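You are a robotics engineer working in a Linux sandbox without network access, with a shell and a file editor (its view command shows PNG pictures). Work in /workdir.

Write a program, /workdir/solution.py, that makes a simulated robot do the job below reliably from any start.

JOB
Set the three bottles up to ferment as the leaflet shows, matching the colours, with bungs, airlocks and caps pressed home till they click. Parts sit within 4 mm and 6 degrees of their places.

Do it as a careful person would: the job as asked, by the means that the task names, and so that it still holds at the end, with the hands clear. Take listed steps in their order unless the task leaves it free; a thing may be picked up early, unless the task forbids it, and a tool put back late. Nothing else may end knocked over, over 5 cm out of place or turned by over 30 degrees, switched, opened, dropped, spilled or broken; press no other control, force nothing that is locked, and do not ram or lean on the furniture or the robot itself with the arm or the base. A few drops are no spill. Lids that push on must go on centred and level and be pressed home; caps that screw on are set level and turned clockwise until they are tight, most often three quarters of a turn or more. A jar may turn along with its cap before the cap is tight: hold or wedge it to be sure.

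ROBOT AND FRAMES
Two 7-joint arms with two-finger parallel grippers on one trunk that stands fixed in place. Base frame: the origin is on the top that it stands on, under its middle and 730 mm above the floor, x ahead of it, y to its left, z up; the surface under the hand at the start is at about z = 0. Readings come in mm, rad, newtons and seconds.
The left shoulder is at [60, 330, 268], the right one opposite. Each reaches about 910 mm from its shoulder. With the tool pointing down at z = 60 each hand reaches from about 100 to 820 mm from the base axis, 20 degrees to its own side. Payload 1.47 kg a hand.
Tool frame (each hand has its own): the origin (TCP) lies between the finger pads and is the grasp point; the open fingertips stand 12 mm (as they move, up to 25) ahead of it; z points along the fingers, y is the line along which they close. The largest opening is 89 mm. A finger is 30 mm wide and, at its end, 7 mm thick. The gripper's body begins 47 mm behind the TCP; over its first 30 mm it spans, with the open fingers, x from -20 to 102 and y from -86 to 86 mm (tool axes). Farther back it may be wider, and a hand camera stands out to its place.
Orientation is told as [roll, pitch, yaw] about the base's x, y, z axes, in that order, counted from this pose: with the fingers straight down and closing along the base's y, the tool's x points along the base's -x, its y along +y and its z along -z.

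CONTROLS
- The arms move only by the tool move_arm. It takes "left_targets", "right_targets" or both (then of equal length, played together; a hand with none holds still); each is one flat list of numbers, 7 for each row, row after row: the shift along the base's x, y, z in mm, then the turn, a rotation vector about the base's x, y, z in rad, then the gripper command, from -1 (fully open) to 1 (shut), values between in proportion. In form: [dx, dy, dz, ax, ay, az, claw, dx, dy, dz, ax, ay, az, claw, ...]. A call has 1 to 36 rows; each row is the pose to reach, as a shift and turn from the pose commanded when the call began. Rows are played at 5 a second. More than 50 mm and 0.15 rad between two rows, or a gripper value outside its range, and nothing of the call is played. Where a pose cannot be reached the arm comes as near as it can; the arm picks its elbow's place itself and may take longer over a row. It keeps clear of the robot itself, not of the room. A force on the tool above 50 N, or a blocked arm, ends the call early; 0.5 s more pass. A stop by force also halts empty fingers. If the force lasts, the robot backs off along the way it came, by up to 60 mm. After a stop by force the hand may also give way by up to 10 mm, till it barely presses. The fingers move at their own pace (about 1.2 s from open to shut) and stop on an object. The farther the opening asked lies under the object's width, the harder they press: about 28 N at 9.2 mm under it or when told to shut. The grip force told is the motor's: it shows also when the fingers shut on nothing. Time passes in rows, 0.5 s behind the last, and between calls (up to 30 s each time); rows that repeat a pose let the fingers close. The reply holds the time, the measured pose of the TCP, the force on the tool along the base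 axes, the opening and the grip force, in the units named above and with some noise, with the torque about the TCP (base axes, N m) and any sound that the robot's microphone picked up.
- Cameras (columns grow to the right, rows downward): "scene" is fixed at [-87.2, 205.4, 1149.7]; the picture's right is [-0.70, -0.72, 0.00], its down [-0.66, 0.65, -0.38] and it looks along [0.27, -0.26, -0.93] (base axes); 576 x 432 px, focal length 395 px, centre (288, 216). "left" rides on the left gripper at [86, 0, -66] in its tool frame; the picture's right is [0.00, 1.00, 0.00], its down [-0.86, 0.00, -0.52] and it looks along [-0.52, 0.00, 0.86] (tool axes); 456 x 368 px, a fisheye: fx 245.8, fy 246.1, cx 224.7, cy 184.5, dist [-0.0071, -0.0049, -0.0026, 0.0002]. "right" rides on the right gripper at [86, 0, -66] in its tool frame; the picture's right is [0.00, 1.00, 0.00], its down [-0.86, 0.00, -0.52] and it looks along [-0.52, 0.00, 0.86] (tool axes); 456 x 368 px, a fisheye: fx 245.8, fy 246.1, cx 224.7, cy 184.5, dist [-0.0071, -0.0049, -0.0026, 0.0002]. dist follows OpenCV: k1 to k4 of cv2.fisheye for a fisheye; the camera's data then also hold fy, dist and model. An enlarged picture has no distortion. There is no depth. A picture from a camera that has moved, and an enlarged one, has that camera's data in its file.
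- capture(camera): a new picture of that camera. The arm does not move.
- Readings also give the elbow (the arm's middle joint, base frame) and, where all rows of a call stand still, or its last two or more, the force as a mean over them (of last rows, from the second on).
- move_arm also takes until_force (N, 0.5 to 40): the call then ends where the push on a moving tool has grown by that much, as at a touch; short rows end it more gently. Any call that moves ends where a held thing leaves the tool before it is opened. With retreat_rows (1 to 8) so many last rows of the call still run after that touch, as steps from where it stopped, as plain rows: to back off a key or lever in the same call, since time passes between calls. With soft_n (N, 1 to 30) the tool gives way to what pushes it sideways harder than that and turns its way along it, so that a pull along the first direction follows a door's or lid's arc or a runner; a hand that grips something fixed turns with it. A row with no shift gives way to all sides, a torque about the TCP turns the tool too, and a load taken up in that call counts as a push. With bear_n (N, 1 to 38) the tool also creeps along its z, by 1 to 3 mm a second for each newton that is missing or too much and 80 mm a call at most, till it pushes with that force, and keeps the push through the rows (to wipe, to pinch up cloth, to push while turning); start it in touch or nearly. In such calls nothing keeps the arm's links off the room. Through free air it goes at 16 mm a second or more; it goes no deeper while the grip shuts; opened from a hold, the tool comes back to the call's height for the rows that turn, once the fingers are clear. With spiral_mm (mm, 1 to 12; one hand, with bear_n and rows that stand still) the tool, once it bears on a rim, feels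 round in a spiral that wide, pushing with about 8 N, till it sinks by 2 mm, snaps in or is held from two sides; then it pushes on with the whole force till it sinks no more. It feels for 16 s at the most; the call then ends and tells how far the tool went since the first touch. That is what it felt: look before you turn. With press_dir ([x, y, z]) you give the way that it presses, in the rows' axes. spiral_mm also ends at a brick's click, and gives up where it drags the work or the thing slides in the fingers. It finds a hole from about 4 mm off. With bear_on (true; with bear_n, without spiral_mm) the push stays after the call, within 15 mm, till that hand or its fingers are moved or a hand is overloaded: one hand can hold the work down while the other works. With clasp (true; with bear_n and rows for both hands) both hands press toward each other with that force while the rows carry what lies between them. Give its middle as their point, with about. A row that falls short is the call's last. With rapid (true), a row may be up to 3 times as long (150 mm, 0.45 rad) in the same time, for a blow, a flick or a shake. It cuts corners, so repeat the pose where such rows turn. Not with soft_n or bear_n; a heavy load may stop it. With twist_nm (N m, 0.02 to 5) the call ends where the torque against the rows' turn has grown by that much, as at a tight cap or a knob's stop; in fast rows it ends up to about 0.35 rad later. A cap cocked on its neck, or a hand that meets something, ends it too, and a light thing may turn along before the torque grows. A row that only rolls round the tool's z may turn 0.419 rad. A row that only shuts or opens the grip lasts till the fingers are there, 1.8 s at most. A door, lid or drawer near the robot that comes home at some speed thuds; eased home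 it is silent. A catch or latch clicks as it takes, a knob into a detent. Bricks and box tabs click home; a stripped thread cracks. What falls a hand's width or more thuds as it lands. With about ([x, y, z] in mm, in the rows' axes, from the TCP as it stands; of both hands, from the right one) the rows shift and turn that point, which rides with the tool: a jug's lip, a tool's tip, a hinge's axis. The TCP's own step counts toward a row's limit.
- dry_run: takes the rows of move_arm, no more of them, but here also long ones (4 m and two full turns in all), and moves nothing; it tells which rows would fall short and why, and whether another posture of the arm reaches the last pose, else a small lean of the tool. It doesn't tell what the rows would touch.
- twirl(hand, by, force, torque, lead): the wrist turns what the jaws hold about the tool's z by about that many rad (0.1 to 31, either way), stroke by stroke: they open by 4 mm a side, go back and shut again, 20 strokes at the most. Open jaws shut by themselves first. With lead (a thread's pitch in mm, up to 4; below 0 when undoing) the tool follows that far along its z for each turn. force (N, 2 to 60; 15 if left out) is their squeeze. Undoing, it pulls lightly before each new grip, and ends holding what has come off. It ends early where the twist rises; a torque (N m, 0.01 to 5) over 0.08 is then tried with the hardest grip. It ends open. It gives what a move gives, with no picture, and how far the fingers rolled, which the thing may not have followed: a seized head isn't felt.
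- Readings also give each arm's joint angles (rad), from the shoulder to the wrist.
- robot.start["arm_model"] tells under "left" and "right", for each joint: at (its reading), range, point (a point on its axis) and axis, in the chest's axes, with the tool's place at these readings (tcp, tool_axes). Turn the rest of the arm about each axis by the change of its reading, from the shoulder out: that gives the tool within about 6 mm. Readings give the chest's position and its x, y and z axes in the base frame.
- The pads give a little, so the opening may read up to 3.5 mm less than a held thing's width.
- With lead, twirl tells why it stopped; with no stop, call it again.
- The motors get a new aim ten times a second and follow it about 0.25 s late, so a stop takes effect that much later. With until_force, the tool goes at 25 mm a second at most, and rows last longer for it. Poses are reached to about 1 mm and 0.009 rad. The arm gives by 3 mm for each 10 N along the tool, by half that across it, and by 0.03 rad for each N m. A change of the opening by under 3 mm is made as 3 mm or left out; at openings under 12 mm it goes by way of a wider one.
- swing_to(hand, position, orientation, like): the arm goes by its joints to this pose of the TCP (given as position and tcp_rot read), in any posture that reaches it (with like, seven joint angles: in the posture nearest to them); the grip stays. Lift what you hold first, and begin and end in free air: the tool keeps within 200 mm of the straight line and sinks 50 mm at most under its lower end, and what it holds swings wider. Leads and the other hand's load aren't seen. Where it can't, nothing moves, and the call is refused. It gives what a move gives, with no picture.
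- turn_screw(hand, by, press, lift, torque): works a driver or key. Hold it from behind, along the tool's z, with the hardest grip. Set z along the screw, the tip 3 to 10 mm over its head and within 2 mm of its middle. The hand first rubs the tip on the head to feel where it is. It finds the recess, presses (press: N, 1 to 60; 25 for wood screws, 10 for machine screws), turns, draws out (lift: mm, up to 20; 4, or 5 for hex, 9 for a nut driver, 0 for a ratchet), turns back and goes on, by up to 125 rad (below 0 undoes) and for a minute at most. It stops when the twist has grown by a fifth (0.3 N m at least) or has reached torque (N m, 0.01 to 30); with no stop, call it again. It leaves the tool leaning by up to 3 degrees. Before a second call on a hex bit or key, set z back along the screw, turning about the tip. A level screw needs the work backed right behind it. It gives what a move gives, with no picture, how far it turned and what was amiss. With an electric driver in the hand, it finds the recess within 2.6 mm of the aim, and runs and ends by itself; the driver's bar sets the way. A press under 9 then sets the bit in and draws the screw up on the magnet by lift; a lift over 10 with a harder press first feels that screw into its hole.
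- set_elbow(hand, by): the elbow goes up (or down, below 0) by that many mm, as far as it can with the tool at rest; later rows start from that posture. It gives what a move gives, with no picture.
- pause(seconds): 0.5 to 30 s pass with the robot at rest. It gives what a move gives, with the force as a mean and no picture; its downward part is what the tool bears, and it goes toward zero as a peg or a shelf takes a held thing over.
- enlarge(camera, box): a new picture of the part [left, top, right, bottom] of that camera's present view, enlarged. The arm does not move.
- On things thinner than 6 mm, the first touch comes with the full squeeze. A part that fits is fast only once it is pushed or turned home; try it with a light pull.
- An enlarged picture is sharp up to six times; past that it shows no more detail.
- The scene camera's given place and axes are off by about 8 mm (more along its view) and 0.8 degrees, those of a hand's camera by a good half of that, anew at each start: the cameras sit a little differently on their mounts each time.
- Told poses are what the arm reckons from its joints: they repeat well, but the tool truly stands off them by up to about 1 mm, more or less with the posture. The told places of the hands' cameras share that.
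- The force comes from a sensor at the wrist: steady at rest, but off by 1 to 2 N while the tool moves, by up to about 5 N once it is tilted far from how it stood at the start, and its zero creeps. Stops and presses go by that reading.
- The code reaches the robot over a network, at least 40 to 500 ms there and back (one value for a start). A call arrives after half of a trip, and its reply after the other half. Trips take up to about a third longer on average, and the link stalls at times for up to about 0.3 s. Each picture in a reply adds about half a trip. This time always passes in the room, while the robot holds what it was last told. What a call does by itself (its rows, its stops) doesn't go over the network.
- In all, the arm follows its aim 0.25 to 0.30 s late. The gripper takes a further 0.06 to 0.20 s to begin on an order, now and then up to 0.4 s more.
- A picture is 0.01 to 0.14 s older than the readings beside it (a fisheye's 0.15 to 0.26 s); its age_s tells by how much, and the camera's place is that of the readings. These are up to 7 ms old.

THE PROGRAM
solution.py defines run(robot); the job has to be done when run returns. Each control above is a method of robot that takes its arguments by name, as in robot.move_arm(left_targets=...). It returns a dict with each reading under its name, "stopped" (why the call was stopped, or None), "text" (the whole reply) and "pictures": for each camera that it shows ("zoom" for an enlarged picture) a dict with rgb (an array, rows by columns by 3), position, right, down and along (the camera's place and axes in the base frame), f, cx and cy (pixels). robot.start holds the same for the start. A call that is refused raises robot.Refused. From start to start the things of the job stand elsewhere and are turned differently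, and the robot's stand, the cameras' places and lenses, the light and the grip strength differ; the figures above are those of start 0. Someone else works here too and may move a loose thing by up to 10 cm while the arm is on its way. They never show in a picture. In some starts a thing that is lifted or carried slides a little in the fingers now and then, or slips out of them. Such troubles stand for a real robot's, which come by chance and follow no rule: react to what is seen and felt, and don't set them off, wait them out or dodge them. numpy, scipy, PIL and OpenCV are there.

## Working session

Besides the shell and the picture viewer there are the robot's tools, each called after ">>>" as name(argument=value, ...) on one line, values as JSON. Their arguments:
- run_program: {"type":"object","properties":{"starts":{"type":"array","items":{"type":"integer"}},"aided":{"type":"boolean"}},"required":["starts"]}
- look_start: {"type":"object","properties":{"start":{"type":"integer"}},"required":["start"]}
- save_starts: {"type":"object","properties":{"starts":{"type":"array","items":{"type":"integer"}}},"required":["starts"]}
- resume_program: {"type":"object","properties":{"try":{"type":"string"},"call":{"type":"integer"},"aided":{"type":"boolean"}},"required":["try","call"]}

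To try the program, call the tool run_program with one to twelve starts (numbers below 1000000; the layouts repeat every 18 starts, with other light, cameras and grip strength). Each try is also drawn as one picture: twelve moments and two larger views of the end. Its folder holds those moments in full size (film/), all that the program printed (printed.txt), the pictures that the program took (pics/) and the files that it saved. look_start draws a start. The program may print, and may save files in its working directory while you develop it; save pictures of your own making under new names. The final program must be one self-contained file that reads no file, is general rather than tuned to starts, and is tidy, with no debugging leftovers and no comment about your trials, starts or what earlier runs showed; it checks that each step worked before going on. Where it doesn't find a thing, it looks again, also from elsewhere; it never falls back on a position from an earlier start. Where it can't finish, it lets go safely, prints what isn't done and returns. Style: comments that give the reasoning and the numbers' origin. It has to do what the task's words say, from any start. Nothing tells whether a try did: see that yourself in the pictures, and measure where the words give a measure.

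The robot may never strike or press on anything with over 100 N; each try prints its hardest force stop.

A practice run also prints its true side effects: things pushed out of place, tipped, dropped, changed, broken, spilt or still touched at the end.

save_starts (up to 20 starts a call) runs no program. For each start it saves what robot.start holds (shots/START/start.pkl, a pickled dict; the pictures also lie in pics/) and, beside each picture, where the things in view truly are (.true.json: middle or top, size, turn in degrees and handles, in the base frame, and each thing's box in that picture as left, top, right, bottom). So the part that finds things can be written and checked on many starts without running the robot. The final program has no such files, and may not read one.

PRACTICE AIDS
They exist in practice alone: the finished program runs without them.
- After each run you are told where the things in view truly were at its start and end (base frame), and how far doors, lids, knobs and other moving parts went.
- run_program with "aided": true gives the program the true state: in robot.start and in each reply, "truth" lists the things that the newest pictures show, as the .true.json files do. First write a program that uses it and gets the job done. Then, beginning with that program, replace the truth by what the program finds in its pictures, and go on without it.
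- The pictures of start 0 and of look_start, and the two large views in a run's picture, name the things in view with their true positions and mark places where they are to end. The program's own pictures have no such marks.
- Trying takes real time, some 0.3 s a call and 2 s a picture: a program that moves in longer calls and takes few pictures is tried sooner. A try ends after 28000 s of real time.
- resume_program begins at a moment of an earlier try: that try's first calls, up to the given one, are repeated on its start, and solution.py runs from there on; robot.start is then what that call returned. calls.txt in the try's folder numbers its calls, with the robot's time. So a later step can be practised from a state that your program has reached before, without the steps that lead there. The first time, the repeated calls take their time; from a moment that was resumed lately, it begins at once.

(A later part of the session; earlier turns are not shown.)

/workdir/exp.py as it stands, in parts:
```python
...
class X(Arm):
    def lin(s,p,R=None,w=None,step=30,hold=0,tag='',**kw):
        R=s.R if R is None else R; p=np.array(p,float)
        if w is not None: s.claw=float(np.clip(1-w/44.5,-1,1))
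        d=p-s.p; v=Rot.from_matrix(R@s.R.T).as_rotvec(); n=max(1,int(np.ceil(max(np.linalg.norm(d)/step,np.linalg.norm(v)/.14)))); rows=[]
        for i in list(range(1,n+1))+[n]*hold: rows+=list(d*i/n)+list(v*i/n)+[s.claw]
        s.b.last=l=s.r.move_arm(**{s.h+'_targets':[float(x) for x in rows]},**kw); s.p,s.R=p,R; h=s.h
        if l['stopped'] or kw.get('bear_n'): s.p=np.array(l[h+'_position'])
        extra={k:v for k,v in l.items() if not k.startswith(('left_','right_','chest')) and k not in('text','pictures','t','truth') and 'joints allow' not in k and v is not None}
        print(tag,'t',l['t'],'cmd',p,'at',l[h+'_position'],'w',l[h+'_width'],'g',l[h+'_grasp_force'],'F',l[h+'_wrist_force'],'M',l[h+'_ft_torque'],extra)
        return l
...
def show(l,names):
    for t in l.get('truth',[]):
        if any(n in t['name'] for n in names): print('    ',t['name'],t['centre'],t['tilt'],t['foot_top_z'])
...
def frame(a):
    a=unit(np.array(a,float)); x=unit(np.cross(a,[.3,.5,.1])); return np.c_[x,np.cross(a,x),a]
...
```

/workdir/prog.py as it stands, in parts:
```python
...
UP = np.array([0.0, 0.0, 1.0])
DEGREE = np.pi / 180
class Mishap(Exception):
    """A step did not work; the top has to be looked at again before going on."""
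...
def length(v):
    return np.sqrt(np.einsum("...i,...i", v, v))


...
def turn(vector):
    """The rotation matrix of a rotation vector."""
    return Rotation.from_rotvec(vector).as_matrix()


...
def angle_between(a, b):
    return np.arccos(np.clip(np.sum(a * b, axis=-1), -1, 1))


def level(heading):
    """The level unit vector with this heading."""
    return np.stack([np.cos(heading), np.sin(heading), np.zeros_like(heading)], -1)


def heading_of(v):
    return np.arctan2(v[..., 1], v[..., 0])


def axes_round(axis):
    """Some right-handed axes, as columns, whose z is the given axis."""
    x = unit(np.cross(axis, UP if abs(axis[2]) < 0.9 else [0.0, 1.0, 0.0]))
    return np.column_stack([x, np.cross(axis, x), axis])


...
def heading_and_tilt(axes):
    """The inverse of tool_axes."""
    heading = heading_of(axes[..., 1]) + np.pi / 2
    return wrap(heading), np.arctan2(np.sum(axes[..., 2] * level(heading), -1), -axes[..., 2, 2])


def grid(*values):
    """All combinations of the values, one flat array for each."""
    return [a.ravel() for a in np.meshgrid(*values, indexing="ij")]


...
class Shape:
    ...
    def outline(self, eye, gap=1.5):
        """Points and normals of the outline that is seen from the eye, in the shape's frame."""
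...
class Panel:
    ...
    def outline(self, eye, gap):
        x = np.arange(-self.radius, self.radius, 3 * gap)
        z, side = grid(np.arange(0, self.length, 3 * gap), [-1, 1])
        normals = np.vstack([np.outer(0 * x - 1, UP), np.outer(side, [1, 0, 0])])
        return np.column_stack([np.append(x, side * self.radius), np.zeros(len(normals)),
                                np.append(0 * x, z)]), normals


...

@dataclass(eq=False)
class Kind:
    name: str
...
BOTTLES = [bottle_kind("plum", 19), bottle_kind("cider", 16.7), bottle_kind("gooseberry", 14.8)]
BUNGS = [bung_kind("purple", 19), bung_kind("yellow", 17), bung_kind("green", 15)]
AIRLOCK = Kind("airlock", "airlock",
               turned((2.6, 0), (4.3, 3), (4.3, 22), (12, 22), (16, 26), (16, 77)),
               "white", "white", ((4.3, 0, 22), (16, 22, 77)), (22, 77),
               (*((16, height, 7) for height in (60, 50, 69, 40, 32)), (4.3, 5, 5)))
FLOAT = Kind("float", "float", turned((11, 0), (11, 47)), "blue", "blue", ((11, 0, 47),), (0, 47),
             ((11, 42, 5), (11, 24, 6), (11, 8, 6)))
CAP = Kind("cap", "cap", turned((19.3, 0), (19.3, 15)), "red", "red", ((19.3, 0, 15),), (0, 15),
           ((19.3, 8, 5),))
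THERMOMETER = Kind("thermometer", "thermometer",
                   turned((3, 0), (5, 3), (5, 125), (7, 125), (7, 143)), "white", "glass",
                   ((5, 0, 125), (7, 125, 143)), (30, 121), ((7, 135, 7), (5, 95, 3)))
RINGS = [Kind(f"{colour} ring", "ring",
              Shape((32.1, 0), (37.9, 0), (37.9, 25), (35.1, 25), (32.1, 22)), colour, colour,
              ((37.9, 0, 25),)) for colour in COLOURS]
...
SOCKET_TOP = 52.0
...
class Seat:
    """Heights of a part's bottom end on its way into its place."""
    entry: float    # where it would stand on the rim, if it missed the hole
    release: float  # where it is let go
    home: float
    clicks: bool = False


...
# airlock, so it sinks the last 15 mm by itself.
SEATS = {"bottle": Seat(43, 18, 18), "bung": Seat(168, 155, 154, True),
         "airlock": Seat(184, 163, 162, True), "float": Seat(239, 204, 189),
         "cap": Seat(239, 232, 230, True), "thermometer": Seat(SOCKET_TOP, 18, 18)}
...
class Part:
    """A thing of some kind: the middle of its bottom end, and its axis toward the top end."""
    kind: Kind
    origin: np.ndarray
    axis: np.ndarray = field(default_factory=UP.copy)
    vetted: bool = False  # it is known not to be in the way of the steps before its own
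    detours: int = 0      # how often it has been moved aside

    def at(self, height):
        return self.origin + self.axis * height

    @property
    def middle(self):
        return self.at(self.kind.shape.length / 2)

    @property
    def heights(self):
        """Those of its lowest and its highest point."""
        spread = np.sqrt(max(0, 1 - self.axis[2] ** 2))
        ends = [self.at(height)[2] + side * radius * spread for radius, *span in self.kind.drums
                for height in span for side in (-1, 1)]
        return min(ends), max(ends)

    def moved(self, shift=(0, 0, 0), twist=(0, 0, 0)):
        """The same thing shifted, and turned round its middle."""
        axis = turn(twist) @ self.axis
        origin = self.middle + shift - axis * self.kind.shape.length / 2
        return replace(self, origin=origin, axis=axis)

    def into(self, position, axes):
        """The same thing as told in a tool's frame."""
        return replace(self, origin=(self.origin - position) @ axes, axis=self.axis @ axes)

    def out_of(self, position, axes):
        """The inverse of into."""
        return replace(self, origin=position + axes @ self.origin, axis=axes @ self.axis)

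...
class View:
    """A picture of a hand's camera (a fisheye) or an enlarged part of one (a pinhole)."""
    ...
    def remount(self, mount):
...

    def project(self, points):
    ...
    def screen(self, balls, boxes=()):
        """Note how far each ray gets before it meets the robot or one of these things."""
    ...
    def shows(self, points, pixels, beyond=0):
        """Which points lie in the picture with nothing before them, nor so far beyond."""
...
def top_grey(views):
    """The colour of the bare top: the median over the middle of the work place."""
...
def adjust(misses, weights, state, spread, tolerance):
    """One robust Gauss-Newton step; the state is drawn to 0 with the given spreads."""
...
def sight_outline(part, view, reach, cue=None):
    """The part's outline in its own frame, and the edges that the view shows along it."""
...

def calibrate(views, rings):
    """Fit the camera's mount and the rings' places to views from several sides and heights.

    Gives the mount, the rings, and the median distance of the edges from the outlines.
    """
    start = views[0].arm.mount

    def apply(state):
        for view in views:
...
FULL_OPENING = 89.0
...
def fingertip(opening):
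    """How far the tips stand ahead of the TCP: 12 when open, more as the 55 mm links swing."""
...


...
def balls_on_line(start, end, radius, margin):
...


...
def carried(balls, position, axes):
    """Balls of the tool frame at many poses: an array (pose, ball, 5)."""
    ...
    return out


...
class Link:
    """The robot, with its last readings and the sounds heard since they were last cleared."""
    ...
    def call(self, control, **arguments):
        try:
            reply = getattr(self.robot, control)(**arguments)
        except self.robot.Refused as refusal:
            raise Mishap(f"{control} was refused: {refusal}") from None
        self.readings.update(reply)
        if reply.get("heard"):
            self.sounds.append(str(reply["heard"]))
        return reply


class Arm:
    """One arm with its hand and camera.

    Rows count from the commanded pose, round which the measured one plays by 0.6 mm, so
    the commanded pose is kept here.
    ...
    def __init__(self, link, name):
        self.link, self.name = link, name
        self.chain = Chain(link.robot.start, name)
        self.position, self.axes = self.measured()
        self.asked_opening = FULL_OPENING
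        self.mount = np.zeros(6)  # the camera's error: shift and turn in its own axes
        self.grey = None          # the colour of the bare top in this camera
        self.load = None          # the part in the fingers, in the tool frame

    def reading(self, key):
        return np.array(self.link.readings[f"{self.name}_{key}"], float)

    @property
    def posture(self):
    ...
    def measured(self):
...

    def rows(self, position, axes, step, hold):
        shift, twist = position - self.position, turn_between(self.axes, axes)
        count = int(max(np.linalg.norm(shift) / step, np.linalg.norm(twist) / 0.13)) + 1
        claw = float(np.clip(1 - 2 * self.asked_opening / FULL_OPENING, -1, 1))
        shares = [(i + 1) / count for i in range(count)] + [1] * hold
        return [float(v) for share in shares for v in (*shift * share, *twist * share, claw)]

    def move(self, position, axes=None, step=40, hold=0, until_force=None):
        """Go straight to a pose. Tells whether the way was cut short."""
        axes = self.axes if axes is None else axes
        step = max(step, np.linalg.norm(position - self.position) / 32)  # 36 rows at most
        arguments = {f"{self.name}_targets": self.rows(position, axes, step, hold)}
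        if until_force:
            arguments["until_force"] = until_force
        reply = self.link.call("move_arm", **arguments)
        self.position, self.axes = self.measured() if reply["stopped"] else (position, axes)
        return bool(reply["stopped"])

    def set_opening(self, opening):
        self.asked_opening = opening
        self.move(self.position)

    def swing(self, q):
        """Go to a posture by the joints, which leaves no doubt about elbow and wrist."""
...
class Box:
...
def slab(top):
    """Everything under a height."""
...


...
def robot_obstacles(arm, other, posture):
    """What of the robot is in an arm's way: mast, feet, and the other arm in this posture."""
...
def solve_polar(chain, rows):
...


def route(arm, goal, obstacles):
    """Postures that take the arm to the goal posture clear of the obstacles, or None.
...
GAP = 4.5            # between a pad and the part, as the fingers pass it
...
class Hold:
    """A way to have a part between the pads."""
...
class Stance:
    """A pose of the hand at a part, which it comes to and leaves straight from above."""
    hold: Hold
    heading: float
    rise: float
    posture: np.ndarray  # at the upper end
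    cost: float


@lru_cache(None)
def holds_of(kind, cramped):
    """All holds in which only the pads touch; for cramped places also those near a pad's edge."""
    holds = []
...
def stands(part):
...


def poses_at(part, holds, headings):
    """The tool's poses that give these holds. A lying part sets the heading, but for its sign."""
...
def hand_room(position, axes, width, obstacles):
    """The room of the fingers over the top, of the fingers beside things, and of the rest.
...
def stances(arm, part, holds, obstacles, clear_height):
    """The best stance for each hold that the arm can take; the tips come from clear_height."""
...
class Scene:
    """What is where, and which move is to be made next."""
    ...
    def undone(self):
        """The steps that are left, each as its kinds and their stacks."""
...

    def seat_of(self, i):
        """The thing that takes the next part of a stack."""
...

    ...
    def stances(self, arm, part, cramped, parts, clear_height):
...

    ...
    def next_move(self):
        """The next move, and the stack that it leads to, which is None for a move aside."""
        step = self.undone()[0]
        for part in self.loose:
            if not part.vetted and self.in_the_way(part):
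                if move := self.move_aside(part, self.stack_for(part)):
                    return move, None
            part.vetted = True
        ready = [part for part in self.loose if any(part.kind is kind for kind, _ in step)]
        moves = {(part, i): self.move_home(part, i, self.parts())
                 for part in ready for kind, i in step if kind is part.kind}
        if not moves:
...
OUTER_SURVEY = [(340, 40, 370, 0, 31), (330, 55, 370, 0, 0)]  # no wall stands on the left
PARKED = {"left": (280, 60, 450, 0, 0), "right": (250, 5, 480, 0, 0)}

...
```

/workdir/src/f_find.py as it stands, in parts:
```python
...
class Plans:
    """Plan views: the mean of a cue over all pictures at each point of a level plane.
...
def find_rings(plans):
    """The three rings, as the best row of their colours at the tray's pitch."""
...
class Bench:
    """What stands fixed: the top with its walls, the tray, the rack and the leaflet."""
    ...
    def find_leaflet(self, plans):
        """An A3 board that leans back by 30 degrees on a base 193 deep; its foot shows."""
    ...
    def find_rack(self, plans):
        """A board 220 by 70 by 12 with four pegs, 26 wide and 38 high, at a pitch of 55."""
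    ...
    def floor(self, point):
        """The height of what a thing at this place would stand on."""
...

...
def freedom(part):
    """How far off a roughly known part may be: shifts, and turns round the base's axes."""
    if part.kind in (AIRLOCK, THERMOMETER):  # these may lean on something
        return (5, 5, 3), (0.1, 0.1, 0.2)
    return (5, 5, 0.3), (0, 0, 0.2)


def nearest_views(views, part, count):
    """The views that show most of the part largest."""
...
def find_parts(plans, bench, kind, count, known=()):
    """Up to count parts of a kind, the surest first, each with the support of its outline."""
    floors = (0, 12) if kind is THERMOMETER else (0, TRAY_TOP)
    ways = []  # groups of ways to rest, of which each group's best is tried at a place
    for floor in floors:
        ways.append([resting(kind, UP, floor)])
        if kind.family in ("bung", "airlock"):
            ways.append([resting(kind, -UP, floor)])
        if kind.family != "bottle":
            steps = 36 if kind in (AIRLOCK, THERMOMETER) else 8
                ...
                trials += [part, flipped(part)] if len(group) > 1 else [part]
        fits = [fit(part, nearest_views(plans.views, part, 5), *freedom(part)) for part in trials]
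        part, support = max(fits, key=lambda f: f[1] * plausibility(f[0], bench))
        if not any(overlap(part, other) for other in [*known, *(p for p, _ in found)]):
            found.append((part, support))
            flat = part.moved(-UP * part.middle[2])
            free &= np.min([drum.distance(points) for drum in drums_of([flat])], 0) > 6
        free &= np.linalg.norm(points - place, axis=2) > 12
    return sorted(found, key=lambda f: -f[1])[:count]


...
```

```bash
cd /workdir && rm src/h_job.py && cat > src/h_look.py <<'E'
# ---------------------------------------------------------------------------- looking

# Poses round an arm's own foot as radius, bearing, height, heading and tilt (degrees), for
# the left arm; the right arm's are mirrored. The camera looks straight down at tilt 31 and
# back toward the foot at tilt 0. At 360 the hand clears everything on the top.
SURVEY = [(400, -60, 360, 0, 25), (340, -25, 370, 0, 31), (340, 5, 370, 0, 31),
          (330, 10, 370, 0, 0), (330, -20, 370, 0, 0), (350, -55, 370, 0, 0)]
OUTER_SURVEY = [(340, 40, 370, 0, 31), (330, 55, 370, 0, 0)]  # no wall stands on the left
PARKED = {"left": (280, 60, 450, 0, 0), "right": (250, 35, 480, 0, 0)}
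TUCKED = (250, 5, 480, 0, 0)  # for the right arm, while the wall's place is not known


def corners_round(parts, margin):
    """The corners of a box round each ball of these parts."""
    balls = np.vstack([part.balls(margin) for part in parts])
    signs = np.column_stack(grid([-1, 1], [-1, 1], [-1, 1]))
    return (balls[:, None, :3] + signs * (0.7 * balls[:, 3] + margin)[:, None, None]).reshape(-1, 3)


class Surveyor:
    """The two arms as carriers of cameras, and the scene that they have seen."""

    def __init__(self, robot):
        self.link = Link(robot)
        self.arms = self.left, self.right = Arm(self.link, "left"), Arm(self.link, "right")
        for arm in self.arms:
            arm.parked = self.polar_posture(arm, PARKED[arm.name])
        self.scene = None
        # Till the top has been seen: anything up to the leaflet's height, and a near wall.
        self.feared = [slab(290), Box(np.array([0, -1060, 0]), (2000, 500, 2000))]

    def other(self, arm):
        return self.right if arm is self.left else self.left

    def obstacles(self, arm, without=None):
        other = self.other(arm)
        if self.scene is None:
            return self.feared + robot_obstacles(arm, other, other.posture)
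        parts = [part for part in self.scene.parts() if part is not without]
        return self.scene.obstacles(arm, parts, other.posture)

    def polar_posture(self, arm, pose):
        mirror = 1 if arm is self.left else -1
        q, _ = solve_polar(arm.chain, np.multiply(pose, [1, mirror * DEGREE, 1, DEGREE, DEGREE]))
        return q[0]

    def travel(self, arm, goal):
        if np.abs(goal - arm.posture).max() < 0.05:
            return
        stops = route(arm, goal, self.obstacles(arm))
        if stops is None:
            raise Mishap(f"the {arm.name} arm has no clear way")
        for q in stops:
            if arm.swing(q):
                raise Mishap(f"the {arm.name} arm was stopped on its way")

    def robot_balls(self):
        feet = [balls_on_line(foot + UP * 25, foot + UP * 280, 50, 6) + [(*foot, 64, 4)]
                for foot in (arm.chain.foot for arm in self.arms)]
        return np.vstack([self.left.balls(), self.right.balls(), *feet])

    def capture(self, arm):
        arm.settle()
        picture = self.link.call("capture", camera=arm.name)["pictures"][arm.name]
        return View(picture, arm, self.robot_balls())

    def enlarge(self, arm, points):
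        """An enlarged picture that takes in these points."""
        arm.settle()
        whole = View(arm.camera(), arm)
        pixels = whole.project(points)
        low = np.clip(np.floor(pixels.min(0)), 0, whole.size - 40)
        high = np.clip(np.ceil(pixels.max(0)), low + 40, whole.size)
        reply = self.link.call("enlarge", camera=arm.name, box=[int(v) for v in (*low, *high)])
        return View(reply["pictures"]["zoom"], arm, self.robot_balls())

    def sweep(self, arm, shift=0):
        """Pictures of an arm's half of the top; the shift gives other points of view."""
        views = []
        for pose in SURVEY + (OUTER_SURVEY if arm is self.left else []):
            self.travel(arm, self.polar_posture(arm, np.add(pose, np.multiply(shift, ELSEWHERE))))
            views.append(self.capture(arm))
        if arm.grey is None:
            arm.grey = top_grey(views)
        return views

    def calibrate(self, arm, rings):
        """Turn the hand over the nearest ring at two heights: only a true mount fits all views."""
        ring = min(rings, key=lambda ring: length(ring.origin - arm.chain.foot))
        offset = ring.origin - arm.chain.foot
        radius, bearing = np.clip(length(offset[:2]), 260, 560), heading_of(offset)
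        whole, close = [], []
        for height, headings in ((330, (-120, 0, 120)), (200, (150, 50, -50, -150))):
            for heading in headings:
                q, _ = solve_polar(arm.chain, [radius, bearing, height, heading * DEGREE, 0])
                self.travel(arm, q[0])
                whole.append(self.capture(arm))
                close.append(self.enlarge(arm, corners_round([ring], 22)))
        arm.mount, miss = fit_mount(close, ring)
        if miss > 0.5:
            raise Mishap(f"the {arm.name} camera could not be calibrated")
        return whole

    def first_survey(self, shift):
        """Calibrate both cameras and find what stands fixed. Gives the pictures."""
        for arm in self.arms:
            arm.move(arm.position + UP * max(0, 380 - arm.position[2]))
        self.travel(self.right, self.polar_posture(self.right, TUCKED))
        views = self.sweep(self.left, shift)
        for view in views:
            view.screen([])
        rings = find_rings(Plans(views))
        # Over the tray nothing is taller than a bottle; the leaflet stands behind it.
        self.feared[:1] = [slab(160), Box(rings[1].origin + [430, 0, 0], (300, 2000, 270))]
        views += self.calibrate(self.left, rings)
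        self.travel(self.left, self.left.parked)
        views += self.sweep(self.right, shift) + self.calibrate(self.right, rings)
        for view in views:
            view.remount(view.arm.mount)
            view.screen([])
        plans = Plans(views)
        rings = [fit(ring, nearest_views(views, ring, 8), (5, 5, 0))[0] for ring in find_rings(plans)]
        bench = Bench(rings, [arm.chain.foot for arm in self.arms])
        bench.find_leaflet(plans)
        bench.find_rack(plans)
        self.scene = Scene(self.arms, bench)
        return views

    def survey(self, shift):
        """Look at the whole top, and take stock of the parts anew."""
        if self.scene is None:
            views = self.first_survey(shift)
        else:
            views = []
            for arm in self.arms:
                self.travel(self.other(arm), self.other(arm).parked)
                views += self.sweep(arm, shift)
        scene, found = self.scene, []
        wanted = [kind for step in scene.undone() for kind, _ in step]
        placed = sum(scene.stacks, [])
        # Bottles come first, since they hide much; the faint white things come last.
        for kinds in (BOTTLES, [*BUNGS, FLOAT, CAP, THERMOMETER, AIRLOCK]):
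            for view in views:
                view.screen([part.balls(3) for part in placed + found], scene.bench.leaflet)
            plans = Plans(views)
            for kind in kinds:
                if kind in wanted:
                    found += find_parts(plans, scene.bench, kind, wanted.count(kind), placed + found)
        scene.loose = found

    def screened(self, view, part, *more):
        """The view, with all that may hide this part noted in it."""
        others = [other for other in self.scene.parts() if other is not part]
        view.screen([other.balls(1) for other in (*others, *more)], self.scene.bench.leaflet)
        return view

    def review(self, view):
        """Make sure that the loose parts near the hand are where they were seen."""
        for part in self.scene.loose:
            if length((part.middle - view.arm.position)[:2]) < 230:
                points = part.balls(0)[:, :3]
                pixels = self.screened(view, part).project(points)
                if view.shows(points, pixels).all() and view.holds(pixels, 30).all():
                    if not confirm(part, [view], (6, 3, 1.5)):
                        raise Mishap(f"the {part.kind.name} is not where it was")


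E
cat > src/i_job.py <<'E'
# ---------------------------------------------------------------------------- the job

SQUEEZE = 9.5  # an opening this far under a part's width gives the full grip
# Where to try, in tolerances of the seat, once a part has come down on the rim.
OFFSETS = [np.zeros(3)] * 2 + [level(k * 2.4) * (1 + k // 5) for k in range(10)]


class Job(Surveyor):
    def __init__(self, robot):
        super().__init__(robot)
        self.current = None  # the move that is under way

    def approach(self, arm, stance):
        self.travel(self.other(arm), self.other(arm).parked)
        self.travel(arm, stance.posture)
        arm.way_out = arm.position[2]

    def rise(self, arm):
        """Leave a place straight upward."""
        if arm.way_out is not None:
            arm.move(np.append(arm.position[:2], max(arm.way_out, arm.position[2])), step=25, hold=2)
        arm.way_out = None

    def grips(self, arm, width):
        """Whether the pads are on something this wide; they give by up to 3.5."""
        return -5 < arm.opening - width < 3 and arm.reading("grasp_force") > 8

    def check_grip(self, move):
        if not self.grips(move.arm, move.pick.hold.width):
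            move.arm.load = None
            raise Mishap(f"the {move.part.kind.name} is not in the fingers")

    def fetch(self, move):
        """Look at a part from above and from near, grip it, and lift it."""
        arm, part, stance, hold = move.arm, move.part, move.pick, move.pick.hold
        arm.set_opening(hold.width + 2 * GAP)
        self.approach(arm, stance)
        views = [self.capture(arm)]
        self.review(views[0])
        position, axes = stance.pose_at(part)
        hover = UP * min(part.heights[1] + 38 - position[2], stance.rise)
        arm.move(position + hover, axes, hold=2)
        views.append(self.enlarge(arm, corners_round([part], 10)))
        if not confirm(part, [self.screened(view, part) for view in views], (4, 2, 1)):
            raise Mishap(f"the {part.kind.name} is not where it was")
        position, axes = stance.pose_at(part)
        if hand_room(position[None], axes[None], hold.width, self.obstacles(arm, part)).min() < -1:
            self.rise(arm)
            return False
        if length((position - arm.position)[:2]) > 1.5:
            arm.move(position + hover, axes)
        if arm.move(position, axes, until_force=6):
            if arm.position[2] > position[2] + 2.5:
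                raise Mishap(f"the fingers met something beside the {part.kind.name}")
            arm.move(arm.position + UP * 2)
        arm.set_opening(max(hold.width - SQUEEZE, 0))
        self.check_grip(move)
        off = part.into(*arm.measured()).at(hold.contact) - hold.part.at(hold.contact)
        arm.load = hold.part.moved(off * [1, 0, 1])  # the pads have centred it between them
        self.scene.loose.remove(part)
        self.rise(arm)
        self.check_grip(move)
        if part.kind is AIRLOCK:  # it is clear, and shows best now, against the dark top
            self.measure_load(move, self.enlarge(arm, corners_round([arm.carried()], 10)))
        return True

    def measure_load(self, move, view):
        """It can slide and turn between the pads, but not move across them."""
        arm = move.arm
        view.screen([])
        position, axes = arm.measured()
        load, support = fit(arm.carried(), [view], (3, 0.7, 3), (0.01, 0.08, 0.01), (5, 3, 1.5, 0.8),
                            axes=axes)
        if support > 0.4:
            arm.load = load.into(position, axes)
        return support

    def bring(self, arm, target, **manner):
        """Move so that the load takes the target's pose, by what the joints measure now."""
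        position, axes = arm.measured()
        load = arm.carried()
        twist = np.cross(load.axis, target.axis)
        twist = turn(twist * (length(twist) > 0.012))  # less than that is the joints' play
        shift = target.origin - position - twist @ (load.origin - position)
        return arm.move(arm.position + shift, twist @ arm.axes, **manner)

    def measure_seat(self, move, i, views):
        """Take a picture of the load together with its seat, so that the camera's errors cancel."""
        arm, seat = move.arm, self.scene.seat_of(i)
        self.check_grip(move)
        load, rim = arm.carried(), np.append(seat.origin[:2], SEATS[move.part.kind.family].entry)
        reach = min(seat.kind.shape.radius, 38 if seat.kind in RINGS else 20) + 8
        around = level(np.arange(8) * np.pi / 4) * reach
        view = self.enlarge(arm, np.vstack([rim + around, rim + around - UP * 15,
                                            corners_round([load], 5)]))
        self.measure_load(move, view)
        views.append(self.screened(view, seat, arm.carried()))
        found, support = fit(seat, views[-2:], (2, 2, 0.7), 0, (4, 2, 1))
        if support > 0.3:
            seat.origin = np.append(found.origin[:2], seat.origin[2])
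        return support

    def insert(self, move, i):
        """Lower the load into its seat. If it stops on the rim, lift it and try a little aside."""
        arm, kind, views = move.arm, move.part.kind, []
        seat = SEATS[kind.family]
        self.approach(arm, move.place)
        if self.measure_seat(move, i, views) < 0.3:
            raise Mishap(f"the {self.scene.seat_of(i).kind.name} is not where it was")
        for offset in OFFSETS:
            self.bring(arm, self.scene.target(kind, i, seat.entry + 12), step=20, hold=2)
            self.measure_seat(move, i, views)
            target = self.scene.target(kind, i, seat.entry + 4).moved(offset * seat.tolerance)
            for _ in range(3):
                self.bring(arm, target, hold=1)
                if length((arm.carried().origin - target.origin)[:2]) < 0.3 * seat.tolerance:
                    break
            self.check_grip(move)
            self.link.sounds.clear()
            bottom = seat.release - (0 if kind is FLOAT else 4)
            for force in (5, 12):  # a touch first; more only for a part that is in and rubs
                arm.move(arm.position - UP * (arm.carried().origin[2] - bottom), step=3,
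                         until_force=force)
                depth = seat.entry - arm.carried().origin[2]
                if depth > seat.entry - seat.release - 3.2:
                    return
                if depth < 4:
                    break
            self.check_grip(move)
        raise Mishap(f"the {kind.name} does not go into its place")

    def let_go(self, move):
        move.arm.load = None
        move.arm.set_opening(move.pick.hold.width + 2 * GAP)
        self.rise(move.arm)

    def set_down(self, move, stance, target):
        """Put the load on the top, or back where it was."""
        arm = move.arm
        self.approach(arm, stance)
        self.check_grip(move)
        self.measure_load(move, self.enlarge(arm, corners_round([arm.carried()], 10)))
        self.bring(arm, target.moved(UP * 35), step=20)
        self.bring(arm, target.moved(-UP * 4), step=4, until_force=4)
        rest = arm.carried()
        self.let_go(move)
        self.scene.loose.append(replace(rest, detours=move.part.detours + 1, vetted=True))

    def press(self, part):
        """Press a push fit home with the fingertips: a grip would slide at 24 N."""
        opening = 14  # the tips then span the hole of a bung and the mouth of an airlock
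        top = part.kind.shape.length
        hold = Hold(Part(part.kind, UP * (fingertip(opening) + top), -UP), top, 0, opening, 0)
        options = []
        for arm in self.arms:
            others = [other for other in self.scene.parts() if other is not part]
            found = stances(arm, part, [hold], self.scene.obstacles(arm, others), part.heights[1] + 45)
            idle = np.abs(arm.posture - arm.parked).max() < 0.1
            options += [(stance.cost + 2 * idle, arm, stance) for stance in found.values()]
        if not options:
            raise Mishap(f"no hand can press the {part.kind.name}")
        _, arm, stance = min(options, key=lambda option: option[0])
        arm.set_opening(opening)
        self.approach(arm, stance)
        position, axes = stance.pose_at(part)
        # They click at 5 to 35 N. The arm gives 1 mm for 1.7 N, so 34 mm is way enough.
        for force in (22, 36, 40):
            arm.move(position + UP * 6, axes, step=25)
            self.link.sounds.clear()
            arm.move(position - UP * 34, step=2.5, until_force=force)
            if self.link.clicked():
                part.pressed = True
                break
        self.rise(arm)
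        if not part.pressed:
            raise Mishap(f"the {part.kind.name} did not click")
        part.origin[2] = SEATS[part.kind.family].home

    def step(self):
        """Make one move, or press one part."""
        for part in sum(self.scene.stacks, []):
            if SEATS[part.kind.family].clicks and not part.pressed:
                return self.press(part)
        move, i = self.scene.next_move()
        self.current = move
        if not self.fetch(move):
            return
        kind = move.part.kind
        if i is None:
            self.set_down(move, move.place, move.target)
            print(f"moved the {kind.name} to a handier place")
            return
        self.insert(move, i)
        seat = SEATS[kind.family]
        placed = self.scene.target(kind, i, seat.release if seat.clicks else seat.home)
        placed.pressed = self.link.clicked()
        self.scene.stacks[i].append(placed)
        self.let_go(move)
        print(f"put the {kind.name} in its place")

    def done(self):
        return self.scene is not None and not self.scene.undone()

    def recover(self):
        """Get the hands free and out from between the things."""
        for arm in self.arms:
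            holds = arm.load is not None and self.grips(arm, self.current.pick.hold.width)
            if not holds:
                arm.load = None
                if arm.reading("grasp_force") > 8:
                    arm.set_opening(min(arm.opening + 2 * GAP, FULL_OPENING))
            self.rise(arm)
            if holds:
                self.set_down(self.current, self.current.pick, self.current.part)
            arm.set_opening(FULL_OPENING)


def run(robot):
    job, stale, mishaps = Job(robot), True, 0
    while not job.done() and mishaps < 6:
        try:
            if stale:
                job.recover()
                job.survey(mishaps % 3 - 1 if mishaps else 0)
                stale = False
            job.step()
        except Mishap as mishap:
            print(f"{mishap}; looking again")
            stale, mishaps = True, mishaps + 1
    job.recover()
    for arm in job.arms:
        job.travel(arm, arm.parked)
E
python3 - <<'E'
s=open('src/h_look.py').read()
s=s.replace("PARKED = {","ELSEWHERE = (40, -9, 0, 25, 0)\nPARKED = {")
open('src/h_look.py','w').write(s)

s=open('src/b_things.py').read()
s=s.replace("    detours: int = 0      # how often it has been moved aside\n","    detours: int = 0      # how often it has been moved aside\n    pressed: bool = False  # it has clicked\n")
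s=s.replace("    home: float\n    clicks","    home: float\n    tolerance: float  # how far off the middle its chamfers still lead it in\n    clicks")
a=s.index('SEATS = {'); b=s.index('@dataclass(eq=False)\nclass Part')
s=s[:a]+'''SEATS = {"bottle": Seat(43, 18, 18, 3), "bung": Seat(168, 155, 154, 1.5, True),
         "airlock": Seat(184, 163, 162, 2.5, True), "float": Seat(239, 204, 189, 2),
         "cap": Seat(239, 232, 230, 1, True), "thermometer": Seat(SOCKET_TOP, 18, 18, 2)}


'''+s[b:]
open('src/b_things.py','w').write(s)

s=open('src/c_view.py').read()
a=s.index('def calibrate(views, rings)')
s=s[:a]+'''def fit_mount(views, ring):
    """Fit the camera's mount and a ring's place to views from several sides and heights.

    Gives the mount, and the median distance of the edges from the outline.
    """
    start = views[0].arm.mount

    def misses(state):
        for view in views:
            view.remount(start + state[:6])
        return np.concatenate([np.sum((view.project(points + state[6:]) - pixels) * across, 1)
                               for view, points, pixels, across, _ in seen])

    spread = np.array([5] * 3 + [DEGREE] * 3 + [8, 8, 0.01])
    state = np.zeros(len(spread))
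    for reach in (10, 8, 6, 4, 3, 2, 1, 1):
        seen = []
        for view in views:
            view.remount(start + state[:6])
            if sighting := sight_outline(ring.moved(state[6:]), view, reach):
                seen.append((view, sighting[0] - state[6:], *sighting[1:]))
        weights = np.concatenate([s[-1] for s in seen])
        state = adjust(misses, weights, state, spread, max(0.25, reach / 4))
    return start + state[:6], np.median(np.abs(misses(state))[weights > 0.5])


'''
open('src/c_view.py','w').write(s)

s=open('src/d_arm.py').read()
s=s.replace('''        return reply


class Arm:''','''        return reply

    def clicked(self):
        return any(word in sound for sound in self.sounds for word in ("snap", "click"))


class Arm:''')
s=s.replace('''        self.load = None          # the part in the fingers, in the tool frame
''','''        self.load = None          # the part in the fingers, in the tool frame
        self.parked = None        # the posture in which it waits for the other arm
        self.way_out = None       # the height from which it has come down to a place
        self.still = False
        self.first_picture, self.first_pose = link.robot.start["pictures"][name], self.measured()
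''')
s=s.replace('''    def rows(self, position''','''    def carried(self):
        """The load in the base frame."""
        return self.load.out_of(*self.measured())

    def camera(self):
        """The data that a picture taken now would come with."""
        (position, axes), (first_position, first_axes) = self.measured(), self.first_pose
        rotation, first = axes @ first_axes.T, self.first_picture
        return {**first, **{key: rotation @ first[key] for key in ("right", "down", "along")},
                "position": position + rotation @ (first["position"] - first_position)}

    def rows(self, position''')
s=s.replace('''        reply = self.link.call("move_arm", **arguments)
        self.position, self.axes = self.measured() if reply["stopped"] else (position, axes)
        return bool(reply["stopped"])

    def set_opening(self, opening):
        self.asked_opening = opening
        self.move(self.position)
''','''        stopped = self.arrive(self.link.call("move_arm", **arguments), position, axes)
        self.still = hold > 1 and not stopped
        return stopped

    def arrive(self, reply, position, axes):
        """A stop sets the commanded pose to where the tool got."""
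        self.position, self.axes = self.measured() if reply["stopped"] else (position, axes)
        self.still = False
        return bool(reply["stopped"])

    def settle(self):
        """Let the arm be still for longer than a picture's age."""
        if not self.still:
            self.move(self.position, hold=0)
            self.still = True

    def set_opening(self, opening):
        if opening != self.asked_opening:
            self.asked_opening = opening
            self.move(self.position)
''')
s=s.replace('''        self.position, self.axes = self.measured() if reply["stopped"] else (position, axes)
        return bool(reply["stopped"])

    def balls''','''        return self.arrive(reply, position, axes)

    def balls''')
open('src/d_arm.py','w').write(s)

s=open('src/g_plan.py').read()
s=s.replace('''    posture: np.ndarray  # at the upper end
    cost: float
''','''    posture: np.ndarray  # at the upper end
    cost: float

    def pose_at(self, part):
        position, axes = poses_at(part, [self.hold], np.array([self.heading]))
        return position[0], axes[0]
''')
s=s.replace('''        step = self.undone()[0]
        for part in self.loose:''','''        step, self.memo = self.undone()[0], {}
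        for part in self.loose:''')
open('src/g_plan.py','w').write(s)

s=open('src/f_find.py').read()
s=s.replace('''    return sorted(found, key=lambda f: -f[1])[:count]
''','''    return [part for part, support in sorted(found, key=lambda f: -f[1])[:count] if support > 0.3]


def confirm(part, views, reaches):
    """Measure a part anew near its last place. Tells whether it is there."""
    found, support = fit(part, views, *freedom(part), reaches)
    if support > 0.3:
        part.origin, part.axis = found.origin, found.axis
    return support > 0.3
''').replace("the surest first, each with the support of its outline.","the surest first.")
s=s.replace('''    if part.kind in (AIRLOCK, THERMOMETER):  # these may lean on something
''','''    if part.kind in (AIRLOCK, THERMOMETER) and not stands(part):  # these may lean on something
''')
open('src/f_find.py','w').write(s)
E
cat > tail_dev.py <<'E'
import pickle, time, sys, traceback, os
np.set_printoptions(suppress=True, precision=1, linewidth=200)
_run = run
def run(robot):
    global fit
    log = open('log.txt', 'w', buffering=1); os.makedirs('ov', exist_ok=True)
    T = dict(n=0, truth=[], t0=time.time(), k=0)
    def L(*a): print(f"[{T['n']}]", *a, file=log)
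    call = Link.call
    def c(self, control, **a):
        T['n'] += 1
        try: r = call(self, control, **a)
        except Mishap as e: L('REFUSED', control, e); raise
        if r.get('truth'): T['truth'] = r['truth']
        if control in ('move_arm', 'swing_to'):
            h = a.get('hand') or ('left' if 'left_targets' in a else 'right')
            what = f"swing to {np.array(a['position'])}" if control == 'swing_to' else f"move {np.array(a[h+'_targets'][-7:-4])} rot {np.degrees(np.linalg.norm(a[h+'_targets'][-4:-1])):.1f} uf={a.get('until_force')}"
            L(h[0].upper(), what, f"t={r['t']} at {np.array(r[h+'_position'])} w={r[h+'_width']} g={r[h+'_grasp_force']} F={r[h+'_wrist_force']}", 'STOP ' + str(r['stopped'])[:110] if r['stopped'] else '', 'HEARD ' + str(r['heard']) if r.get('heard') else '')
        return r
    Link.call = c
    vi = View.__init__
    def v(self, picture, arm, b=None): vi(self, picture, arm, b); self.picture = picture
    View.__init__ = v
    _fit = fit
    def f(part, views, *a, **k):
        out, sup = _fit(part, views, *a, **k)
        who = sys._getframe(1).f_code.co_name
        if who == 'confirm': who = sys._getframe(2).f_code.co_name
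        if who in ('fetch', 'measure_load', 'measure_seat', 'review') or who.startswith('check'):
            tr = ''
            if T['truth']:
                x = min(T['truth'], key=lambda x: np.linalg.norm(out.middle - x['centre'])); tr = f"| vs {x['name']} {out.middle - x['centre']} tilt {x['tilt']}"
            L('  FIT', who, part.kind.name, f"sup {sup:.2f} d={out.middle - part.middle} dang={np.degrees(angle_between(out.axis, part.axis)):.1f} o={out.origin} tilt={np.degrees(angle_between(out.axis, UP)):.1f}", tr)
            if who != 'review' or sup < 0.45:
                w = views[-1]; T['k'] += 1; im = w.rgb[..., ::-1].copy()
                A = axes_round(out.axis); P, _ = out.kind.shape.outline((w.eye - out.origin) @ A, 1.5); P = out.origin + P @ A.T; U = w.project(P)
                for u, s in zip(U, w.shows(P, U)): cv2.circle(im, (int(u[0] + .5), int(u[1] + .5)), 0, (255, 255, 0) if s else (0, 0, 255), -1)
                name = f"ov/{T['n']:03d}_{who[-6:]}_{part.kind.family}"
                cv2.imwrite(name + '.jpg', im)
                pickle.dump(dict(views=[(x.picture, x.depth, x.arm.mount, x.arm.grey) for x in views], part=(part.kind.name, part.origin, part.axis), out=(out.origin, out.axis), a=a, k=k, truth=T['truth']), open(name + '.pkl', 'wb'))
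        return out, sup
    fit = f
    def wrap_method(cls, name, show):
        m = getattr(cls, name)
        def g(self, *a, **k):
            t = time.time()
            try: r = m(self, *a, **k)
            except Mishap as e: L('MISHAP in', name, e); raise
            L('==', name, f'{time.time() - t:.0f}s', show(self, a, r)); return r
        setattr(cls, name, g)
    def say(s, a, r):
        m, i = r; t = [np.degrees(heading_and_tilt(st.pose_at(p)[1])).round() for p, st in ((m.part, m.pick), (m.target, m.place))]
        return f"{m.arm.name} {m.part.kind.name} {m.part.middle} -> {i} {m.target.middle} cost {m.cost:.1f} head/tilt {t} contact {m.pick.hold.contact} hc {m.pick.hold.cost}"
    wrap_method(Scene, 'next_move', say)
    wrap_method(Job, 'survey', lambda s, a, r: ' '.join(f"{p.kind.name}{p.middle}/{np.degrees(angle_between(p.axis, UP)):.0f}" for p in s.scene.loose) + f" mounts {[x.mount * [1, 1, 1, 57.3, 57.3, 57.3] for x in s.arms]}")
    for n in ('fetch', 'insert', 'press', 'set_down'): wrap_method(Job, n, lambda s, a, r: r)
    try: _run(robot)
    except Exception: traceback.print_exc(file=log); raise
    finally: L('END real', round(time.time() - T['t0']))
E
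python3 build.py tail_dev.py && python3 -m pyflakes prog.py 2>&1 | head; python3 -c "import prog"
```

```text
python3.13: No module named pyflakes
```

>>> run_program(starts=[1], aided=true)

```text
start 1: the program ran to its end; ended at 1164 s after 818 calls; force stops 1, the hardest at 50 N; side effects: none; picture: runs/017_start1/film.png
truly, at the start (base frame, mm): plum wine bottle middle [359.0, 355.0, 75.0], turned 2.0 degrees; airlock float middle [142.0, 115.0, 24.0], turned -32.0 degrees; cider bottle middle [582.0, 205.0, 75.0], turned 68.0 degrees; airlock float middle [321.0, 97.0, 24.0], turned 76.0 degrees; gooseberry wine bottle middle [341.0, 526.0, 75.0], turned 56.0 degrees; airlock float middle [501.0, 160.0, 24.0], turned 153.0 degrees; thermometer middle [381.0, -341.0, 84.0], turned -94.0 degrees; purple bung middle [239.0, 404.0, 15.0], turned 14.0 degrees; airlock middle [436.0, -378.0, 16.0], turned -30.0 degrees; dust cap middle [482.0, -135.0, 8.0], turned -4.0 degrees; yellow bung middle [279.0, -86.0, 15.0], turned -29.0 degrees; airlock middle [453.0, -113.0, 16.0], turned 139.0 degrees; dust cap middle [224.0, -228.0, 8.0], turned -120.0 degrees; green bung middle [588.0, 396.0, 15.0], turned 164.0 degrees; airlock middle [187.0, -5.0, 16.0], turned -34.0 degrees; dust cap middle [208.0, -331.0, 8.0], turned -79.0 degrees
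truly, at the end (base frame, mm): plum wine bottle middle [390.0, 205.0, 93.0], turned 1.0 degrees; airlock float middle [142.0, 115.0, 24.0], turned -32.0 degrees; cider bottle middle [391.0, 100.0, 93.0], turned 57.0 degrees; airlock float middle [321.0, 97.0, 24.0], turned 76.0 degrees; gooseberry wine bottle middle [391.0, -5.0, 93.0], turned 56.0 degrees; airlock float middle [501.0, 160.0, 24.0], turned 153.0 degrees; thermometer middle [381.0, -342.0, 84.0], turned -94.0 degrees; purple bung middle [390.0, 205.0, 169.0], turned 15.0 degrees; airlock middle [391.0, -5.0, 201.0], turned 49.0 degrees; dust cap middle [482.0, -135.0, 8.0], turned -4.0 degrees; yellow bung middle [391.0, 100.0, 169.0], turned -24.0 degrees; airlock middle [453.0, -113.0, 16.0], turned 140.0 degrees; dust cap middle [224.0, -228.0, 8.0], turned -120.0 degrees; green bung middle [391.0, -5.0, 169.0], turned 149.0 degrees; airlock middle [187.0, -5.0, 16.0], turned -34.0 degrees; dust cap middle [208.0, -331.0, 8.0], turned -79.0 degrees
put the gooseberry bottle in its place
put the cider bottle in its place
put the plum bottle in its place
put the yellow bung in its place
put the green bung in its place
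put the purple bung in its place
the airlock does not go into its place; looking again
put the airlock in its place
swing_to was refused: it found no way there; nothing moved; looking again
the airlock does not go into its place; looking again
swing_to was refused: it found no way there; nothing moved; looking again
swing_to was refused: it found no way there; nothing moved; looking again
swing_to was refused: it found no way there; nothing moved; looking again
```

```bash
cd /workdir/runs/017_start1 && tail -1 log.txt; grep -n "==\|MISHAP\|REFUSED" log.txt | cut -c1-260 | head -70
```

```text
[818] END real 1033
66:[107] == survey 109s plum bottle[358.7 356.   75.9]/0 cider bottle[584.6 206.3  76. ]/0 gooseberry bottle[341.9 526.1  75. ]/0 purple bung[239.2 403.7  15. ]/0 yellow bung[279.9 -86.5  14.7]/0 green bung[588.6 397.4  15.1]/0 float[502.4 160.9  23.4]/0 float
67:[107] == next_move 2s left gooseberry bottle [341.9 526.1  75. ] -> 2 [390.4  -5.1  93. ] cost 1.8 head/tilt [array([0., 0.]), array([0., 0.])] contact 141 hc 0.0
81:[118] == fetch 21s True
92:[126] == insert 12s None
95:[128] == next_move 0s left cider bottle [584.6 206.3  76. ] -> 1 [390.6 100.1  93. ] cost 1.6 head/tilt [array([15.,  0.]), array([0., 0.])] contact 141 hc 0.0
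106:[137] == fetch 7s True
116:[144] == insert 9s None
119:[146] == next_move 0s left plum bottle [360.4 354.1  76. ] -> 0 [390.7 205.3  93. ] cost 1.7 head/tilt [array([15.,  0.]), array([15.,  0.])] contact 141 hc 0.0
130:[155] == fetch 7s True
140:[162] == insert 10s None
143:[164] == next_move 1s left yellow bung [279.9 -86.5  14.7] -> 1 [390.7 100.3 170. ] cost 2.5 head/tilt [array([0., 0.]), array([0., 0.])] contact 22 hc 0.0
155:[174] == fetch 9s True
167:[183] == insert 11s None
176:[191] == press 8s None
177:[191] == next_move 0s left green bung [588.3 396.6  15.1] -> 2 [390.7  -5.  170. ] cost 2.5 head/tilt [array([15.,  0.]), array([0., 0.])] contact 22 hc 0.0
187:[200] == fetch 9s True
198:[208] == insert 11s None
206:[215] == press 4s None
207:[215] == next_move 0s left purple bung [239.7 403.7  14.8] -> 0 [390.9 205.1 170. ] cost 5.8 head/tilt [array([ 15., -15.]), array([ 15., -15.])] contact 22 hc 0.0
219:[226] == fetch 11s True
229:[233] == insert 10s None
237:[240] == press 5s None
238:[240] == next_move 18s right airlock [ 437.7 -376.8   17. ] -> 1 [390.8 100.2 201.5] cost 8.8 head/tilt [array([-121.,   44.]), array([-30., -45.])] contact 60 hc 0.0
252:[252] == fetch 19s True
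319:[305] MISHAP in insert the airlock does not go into its place
330:[315] == set_down 9s None
366:[364] == survey 45s float[502.4 161.6  23.5]/0 float[141.5 114.6  23.4]/0 float[321.2  98.1  23.4]/0 cap[ 208.8 -331.9    7.3]/0 cap[ 224.7 -227.8    7.3]/0 cap[ 482.5 -132.6    7.4]/0 thermometer[ 383.1 -339.3   83.2]/0 airlock[ 453.7 -112.2   15.3]/93 ai
367:[364] == next_move 19s right airlock [ 438.8 -373.9   16.9] -> 2 [391.5  -5.4 201.5] cost 8.9 head/tilt [array([-121.,   46.]), array([-15., -45.])] contact 60 hc 0.0
381:[376] == fetch 22s True
392:[384] == insert 11s None
403:[394] == press 10s None
404:[394] == next_move 11s left airlock [187.   -3.7  16.1] -> 1 [389.4 100.  201.5] cost 10.0 head/tilt [array([-124.,   49.]), array([ 60., -45.])] contact 60 hc 1.0
417:[406] == fetch 16s False
418:[406] == next_move 10s right airlock [ 453.7 -112.2   15.3] -> 0 [391.2 205.2 201.5] cost 14.5 head/tilt [array([49., 48.]), array([-45., -45.])] contact 60 hc 2.5
435:[421] == fetch 21s True
436:[422] REFUSED swing_to swing_to was refused: it found no way there; nothing moved
437:[422] MISHAP in insert swing_to was refused: it found no way there; nothing moved
446:[430] == set_down 7s None
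484:[481] == survey 48s float[321.6  98.1  23.3]/0 float[502.6 161.3  23.5]/0 float[141.7 114.2  23.4]/0 cap[ 209.  -331.4    7.4]/0 cap[ 224.9 -227.9    7.6]/0 cap[ 482.2 -133.3    7.6]/0 thermometer[ 382.7 -340.1   83.3]/0 airlock[ 452.6 -112.3   18.3]/87 ai
485:[481] == next_move 6s right airlock [ 452.6 -112.3   18.3] -> 1 [389.4 100.  201.5] cost 9.8 head/tilt [array([50., 42.]), array([135., -45.])] contact 60 hc 0.0
498:[492] == fetch 17s True
569:[549] MISHAP in insert the airlock does not go into its place
579:[558] == set_down 14s None
616:[608] == survey 47s float[501.8 161.5  23.5]/0 float[141.5 114.   23.4]/0 float[320.8  97.5  23.4]/0 cap[ 224.8 -227.8    7.3]/0 cap[ 208.1 -331.7    7.2]/0 cap[ 482.2 -133.     7.4]/0 thermometer[ 381.8 -340.5   83.4]/0 airlock[ 452.1 -112.1   17.2]/90 ai
617:[608] == next_move 2s left airlock [189.2  -3.3  19.7] -> 1 [390.1  99.1 201.5] cost 8.3 head/tilt [array([-125.,   45.]), array([ 60., -45.])] contact 60 hc 0.0
630:[620] == fetch 14s False
631:[620] == next_move 6s right airlock [ 452.1 -112.1   17.2] -> 0 [391.2 205.2 201.5] cost 10.9 head/tilt [array([48., 45.]), array([-45., -45.])] contact 60 hc 0.0
648:[635] == fetch 18s True
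649:[636] REFUSED swing_to swing_to was refused: it found no way there; nothing moved
650:[636] MISHAP in insert swing_to was refused: it found no way there; nothing moved
659:[644] == set_down 8s None
696:[694] == survey 44s float[502.5 161.6  23.5]/0 float[321.6  98.   23.4]/0 float[141.5 114.2  23.4]/0 cap[ 208.6 -331.9    7.3]/0 cap[ 224.4 -227.9    7.4]/0 cap[ 482.  -132.8    7.6]/0 thermometer[ 382.7 -340.5   83.4]/0 airlock[ 452.2 -112.5   16.1]/93 ai
697:[694] == next_move 7s left airlock [187.4  -4.3  18.9] -> 0 [391.2 205.2 201.5] cost 8.3 head/tilt [array([-123.,   46.]), array([ 60., -45.])] contact 60 hc 0.0
710:[706] == fetch 18s False
711:[706] == next_move 11s right airlock [ 452.2 -112.5   16.1] -> 0 [391.2 205.2 201.5] cost 13.9 head/tilt [array([50., 48.]), array([-45., -45.])] contact 60 hc 2.5
728:[721] == fetch 21s True
729:[722] REFUSED swing_to swing_to was refused: it found no way there; nothing moved
730:[722] MISHAP in insert swing_to was refused: it found no way there; nothing moved
739:[730] == set_down 9s None
777:[781] == survey 47s float[321.6  98.1  23.3]/0 float[502.6 161.4  23.4]/0 float[142.  114.3  23.5]/0 cap[ 209.2 -331.4    7.3]/0 cap[ 225.1 -227.7    7.5]/0 cap[ 481.9 -133.     7.8]/0 thermometer[ 382.9 -340.4   83.3]/0 airlock[ 453.  -112.5   16.2]/89 ai
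778:[781] == next_move 12s left airlock [186.3  -4.2  14.5] -> 0 [391.2 205.2 201.5] cost 10.4 head/tilt [array([-124.,   49.]), array([ 60., -45.])] contact 60 hc 1.0
791:[793] == fetch 19s False
792:[793] == next_move 11s right airlock [ 453.  -112.5   16.2] -> 0 [391.2 205.2 201.5] cost 11.7 head/tilt [array([50., 44.]), array([-45., -45.])] contact 69 hc 2.0
809:[808] == fetch 19s True
810:[809] REFUSED swing_to swing_to was refused: it found no way there; nothing moved
811:[809] MISHAP in insert swing_to was refused: it found no way there; nothing moved
818:[815] == set_down 6s None
```

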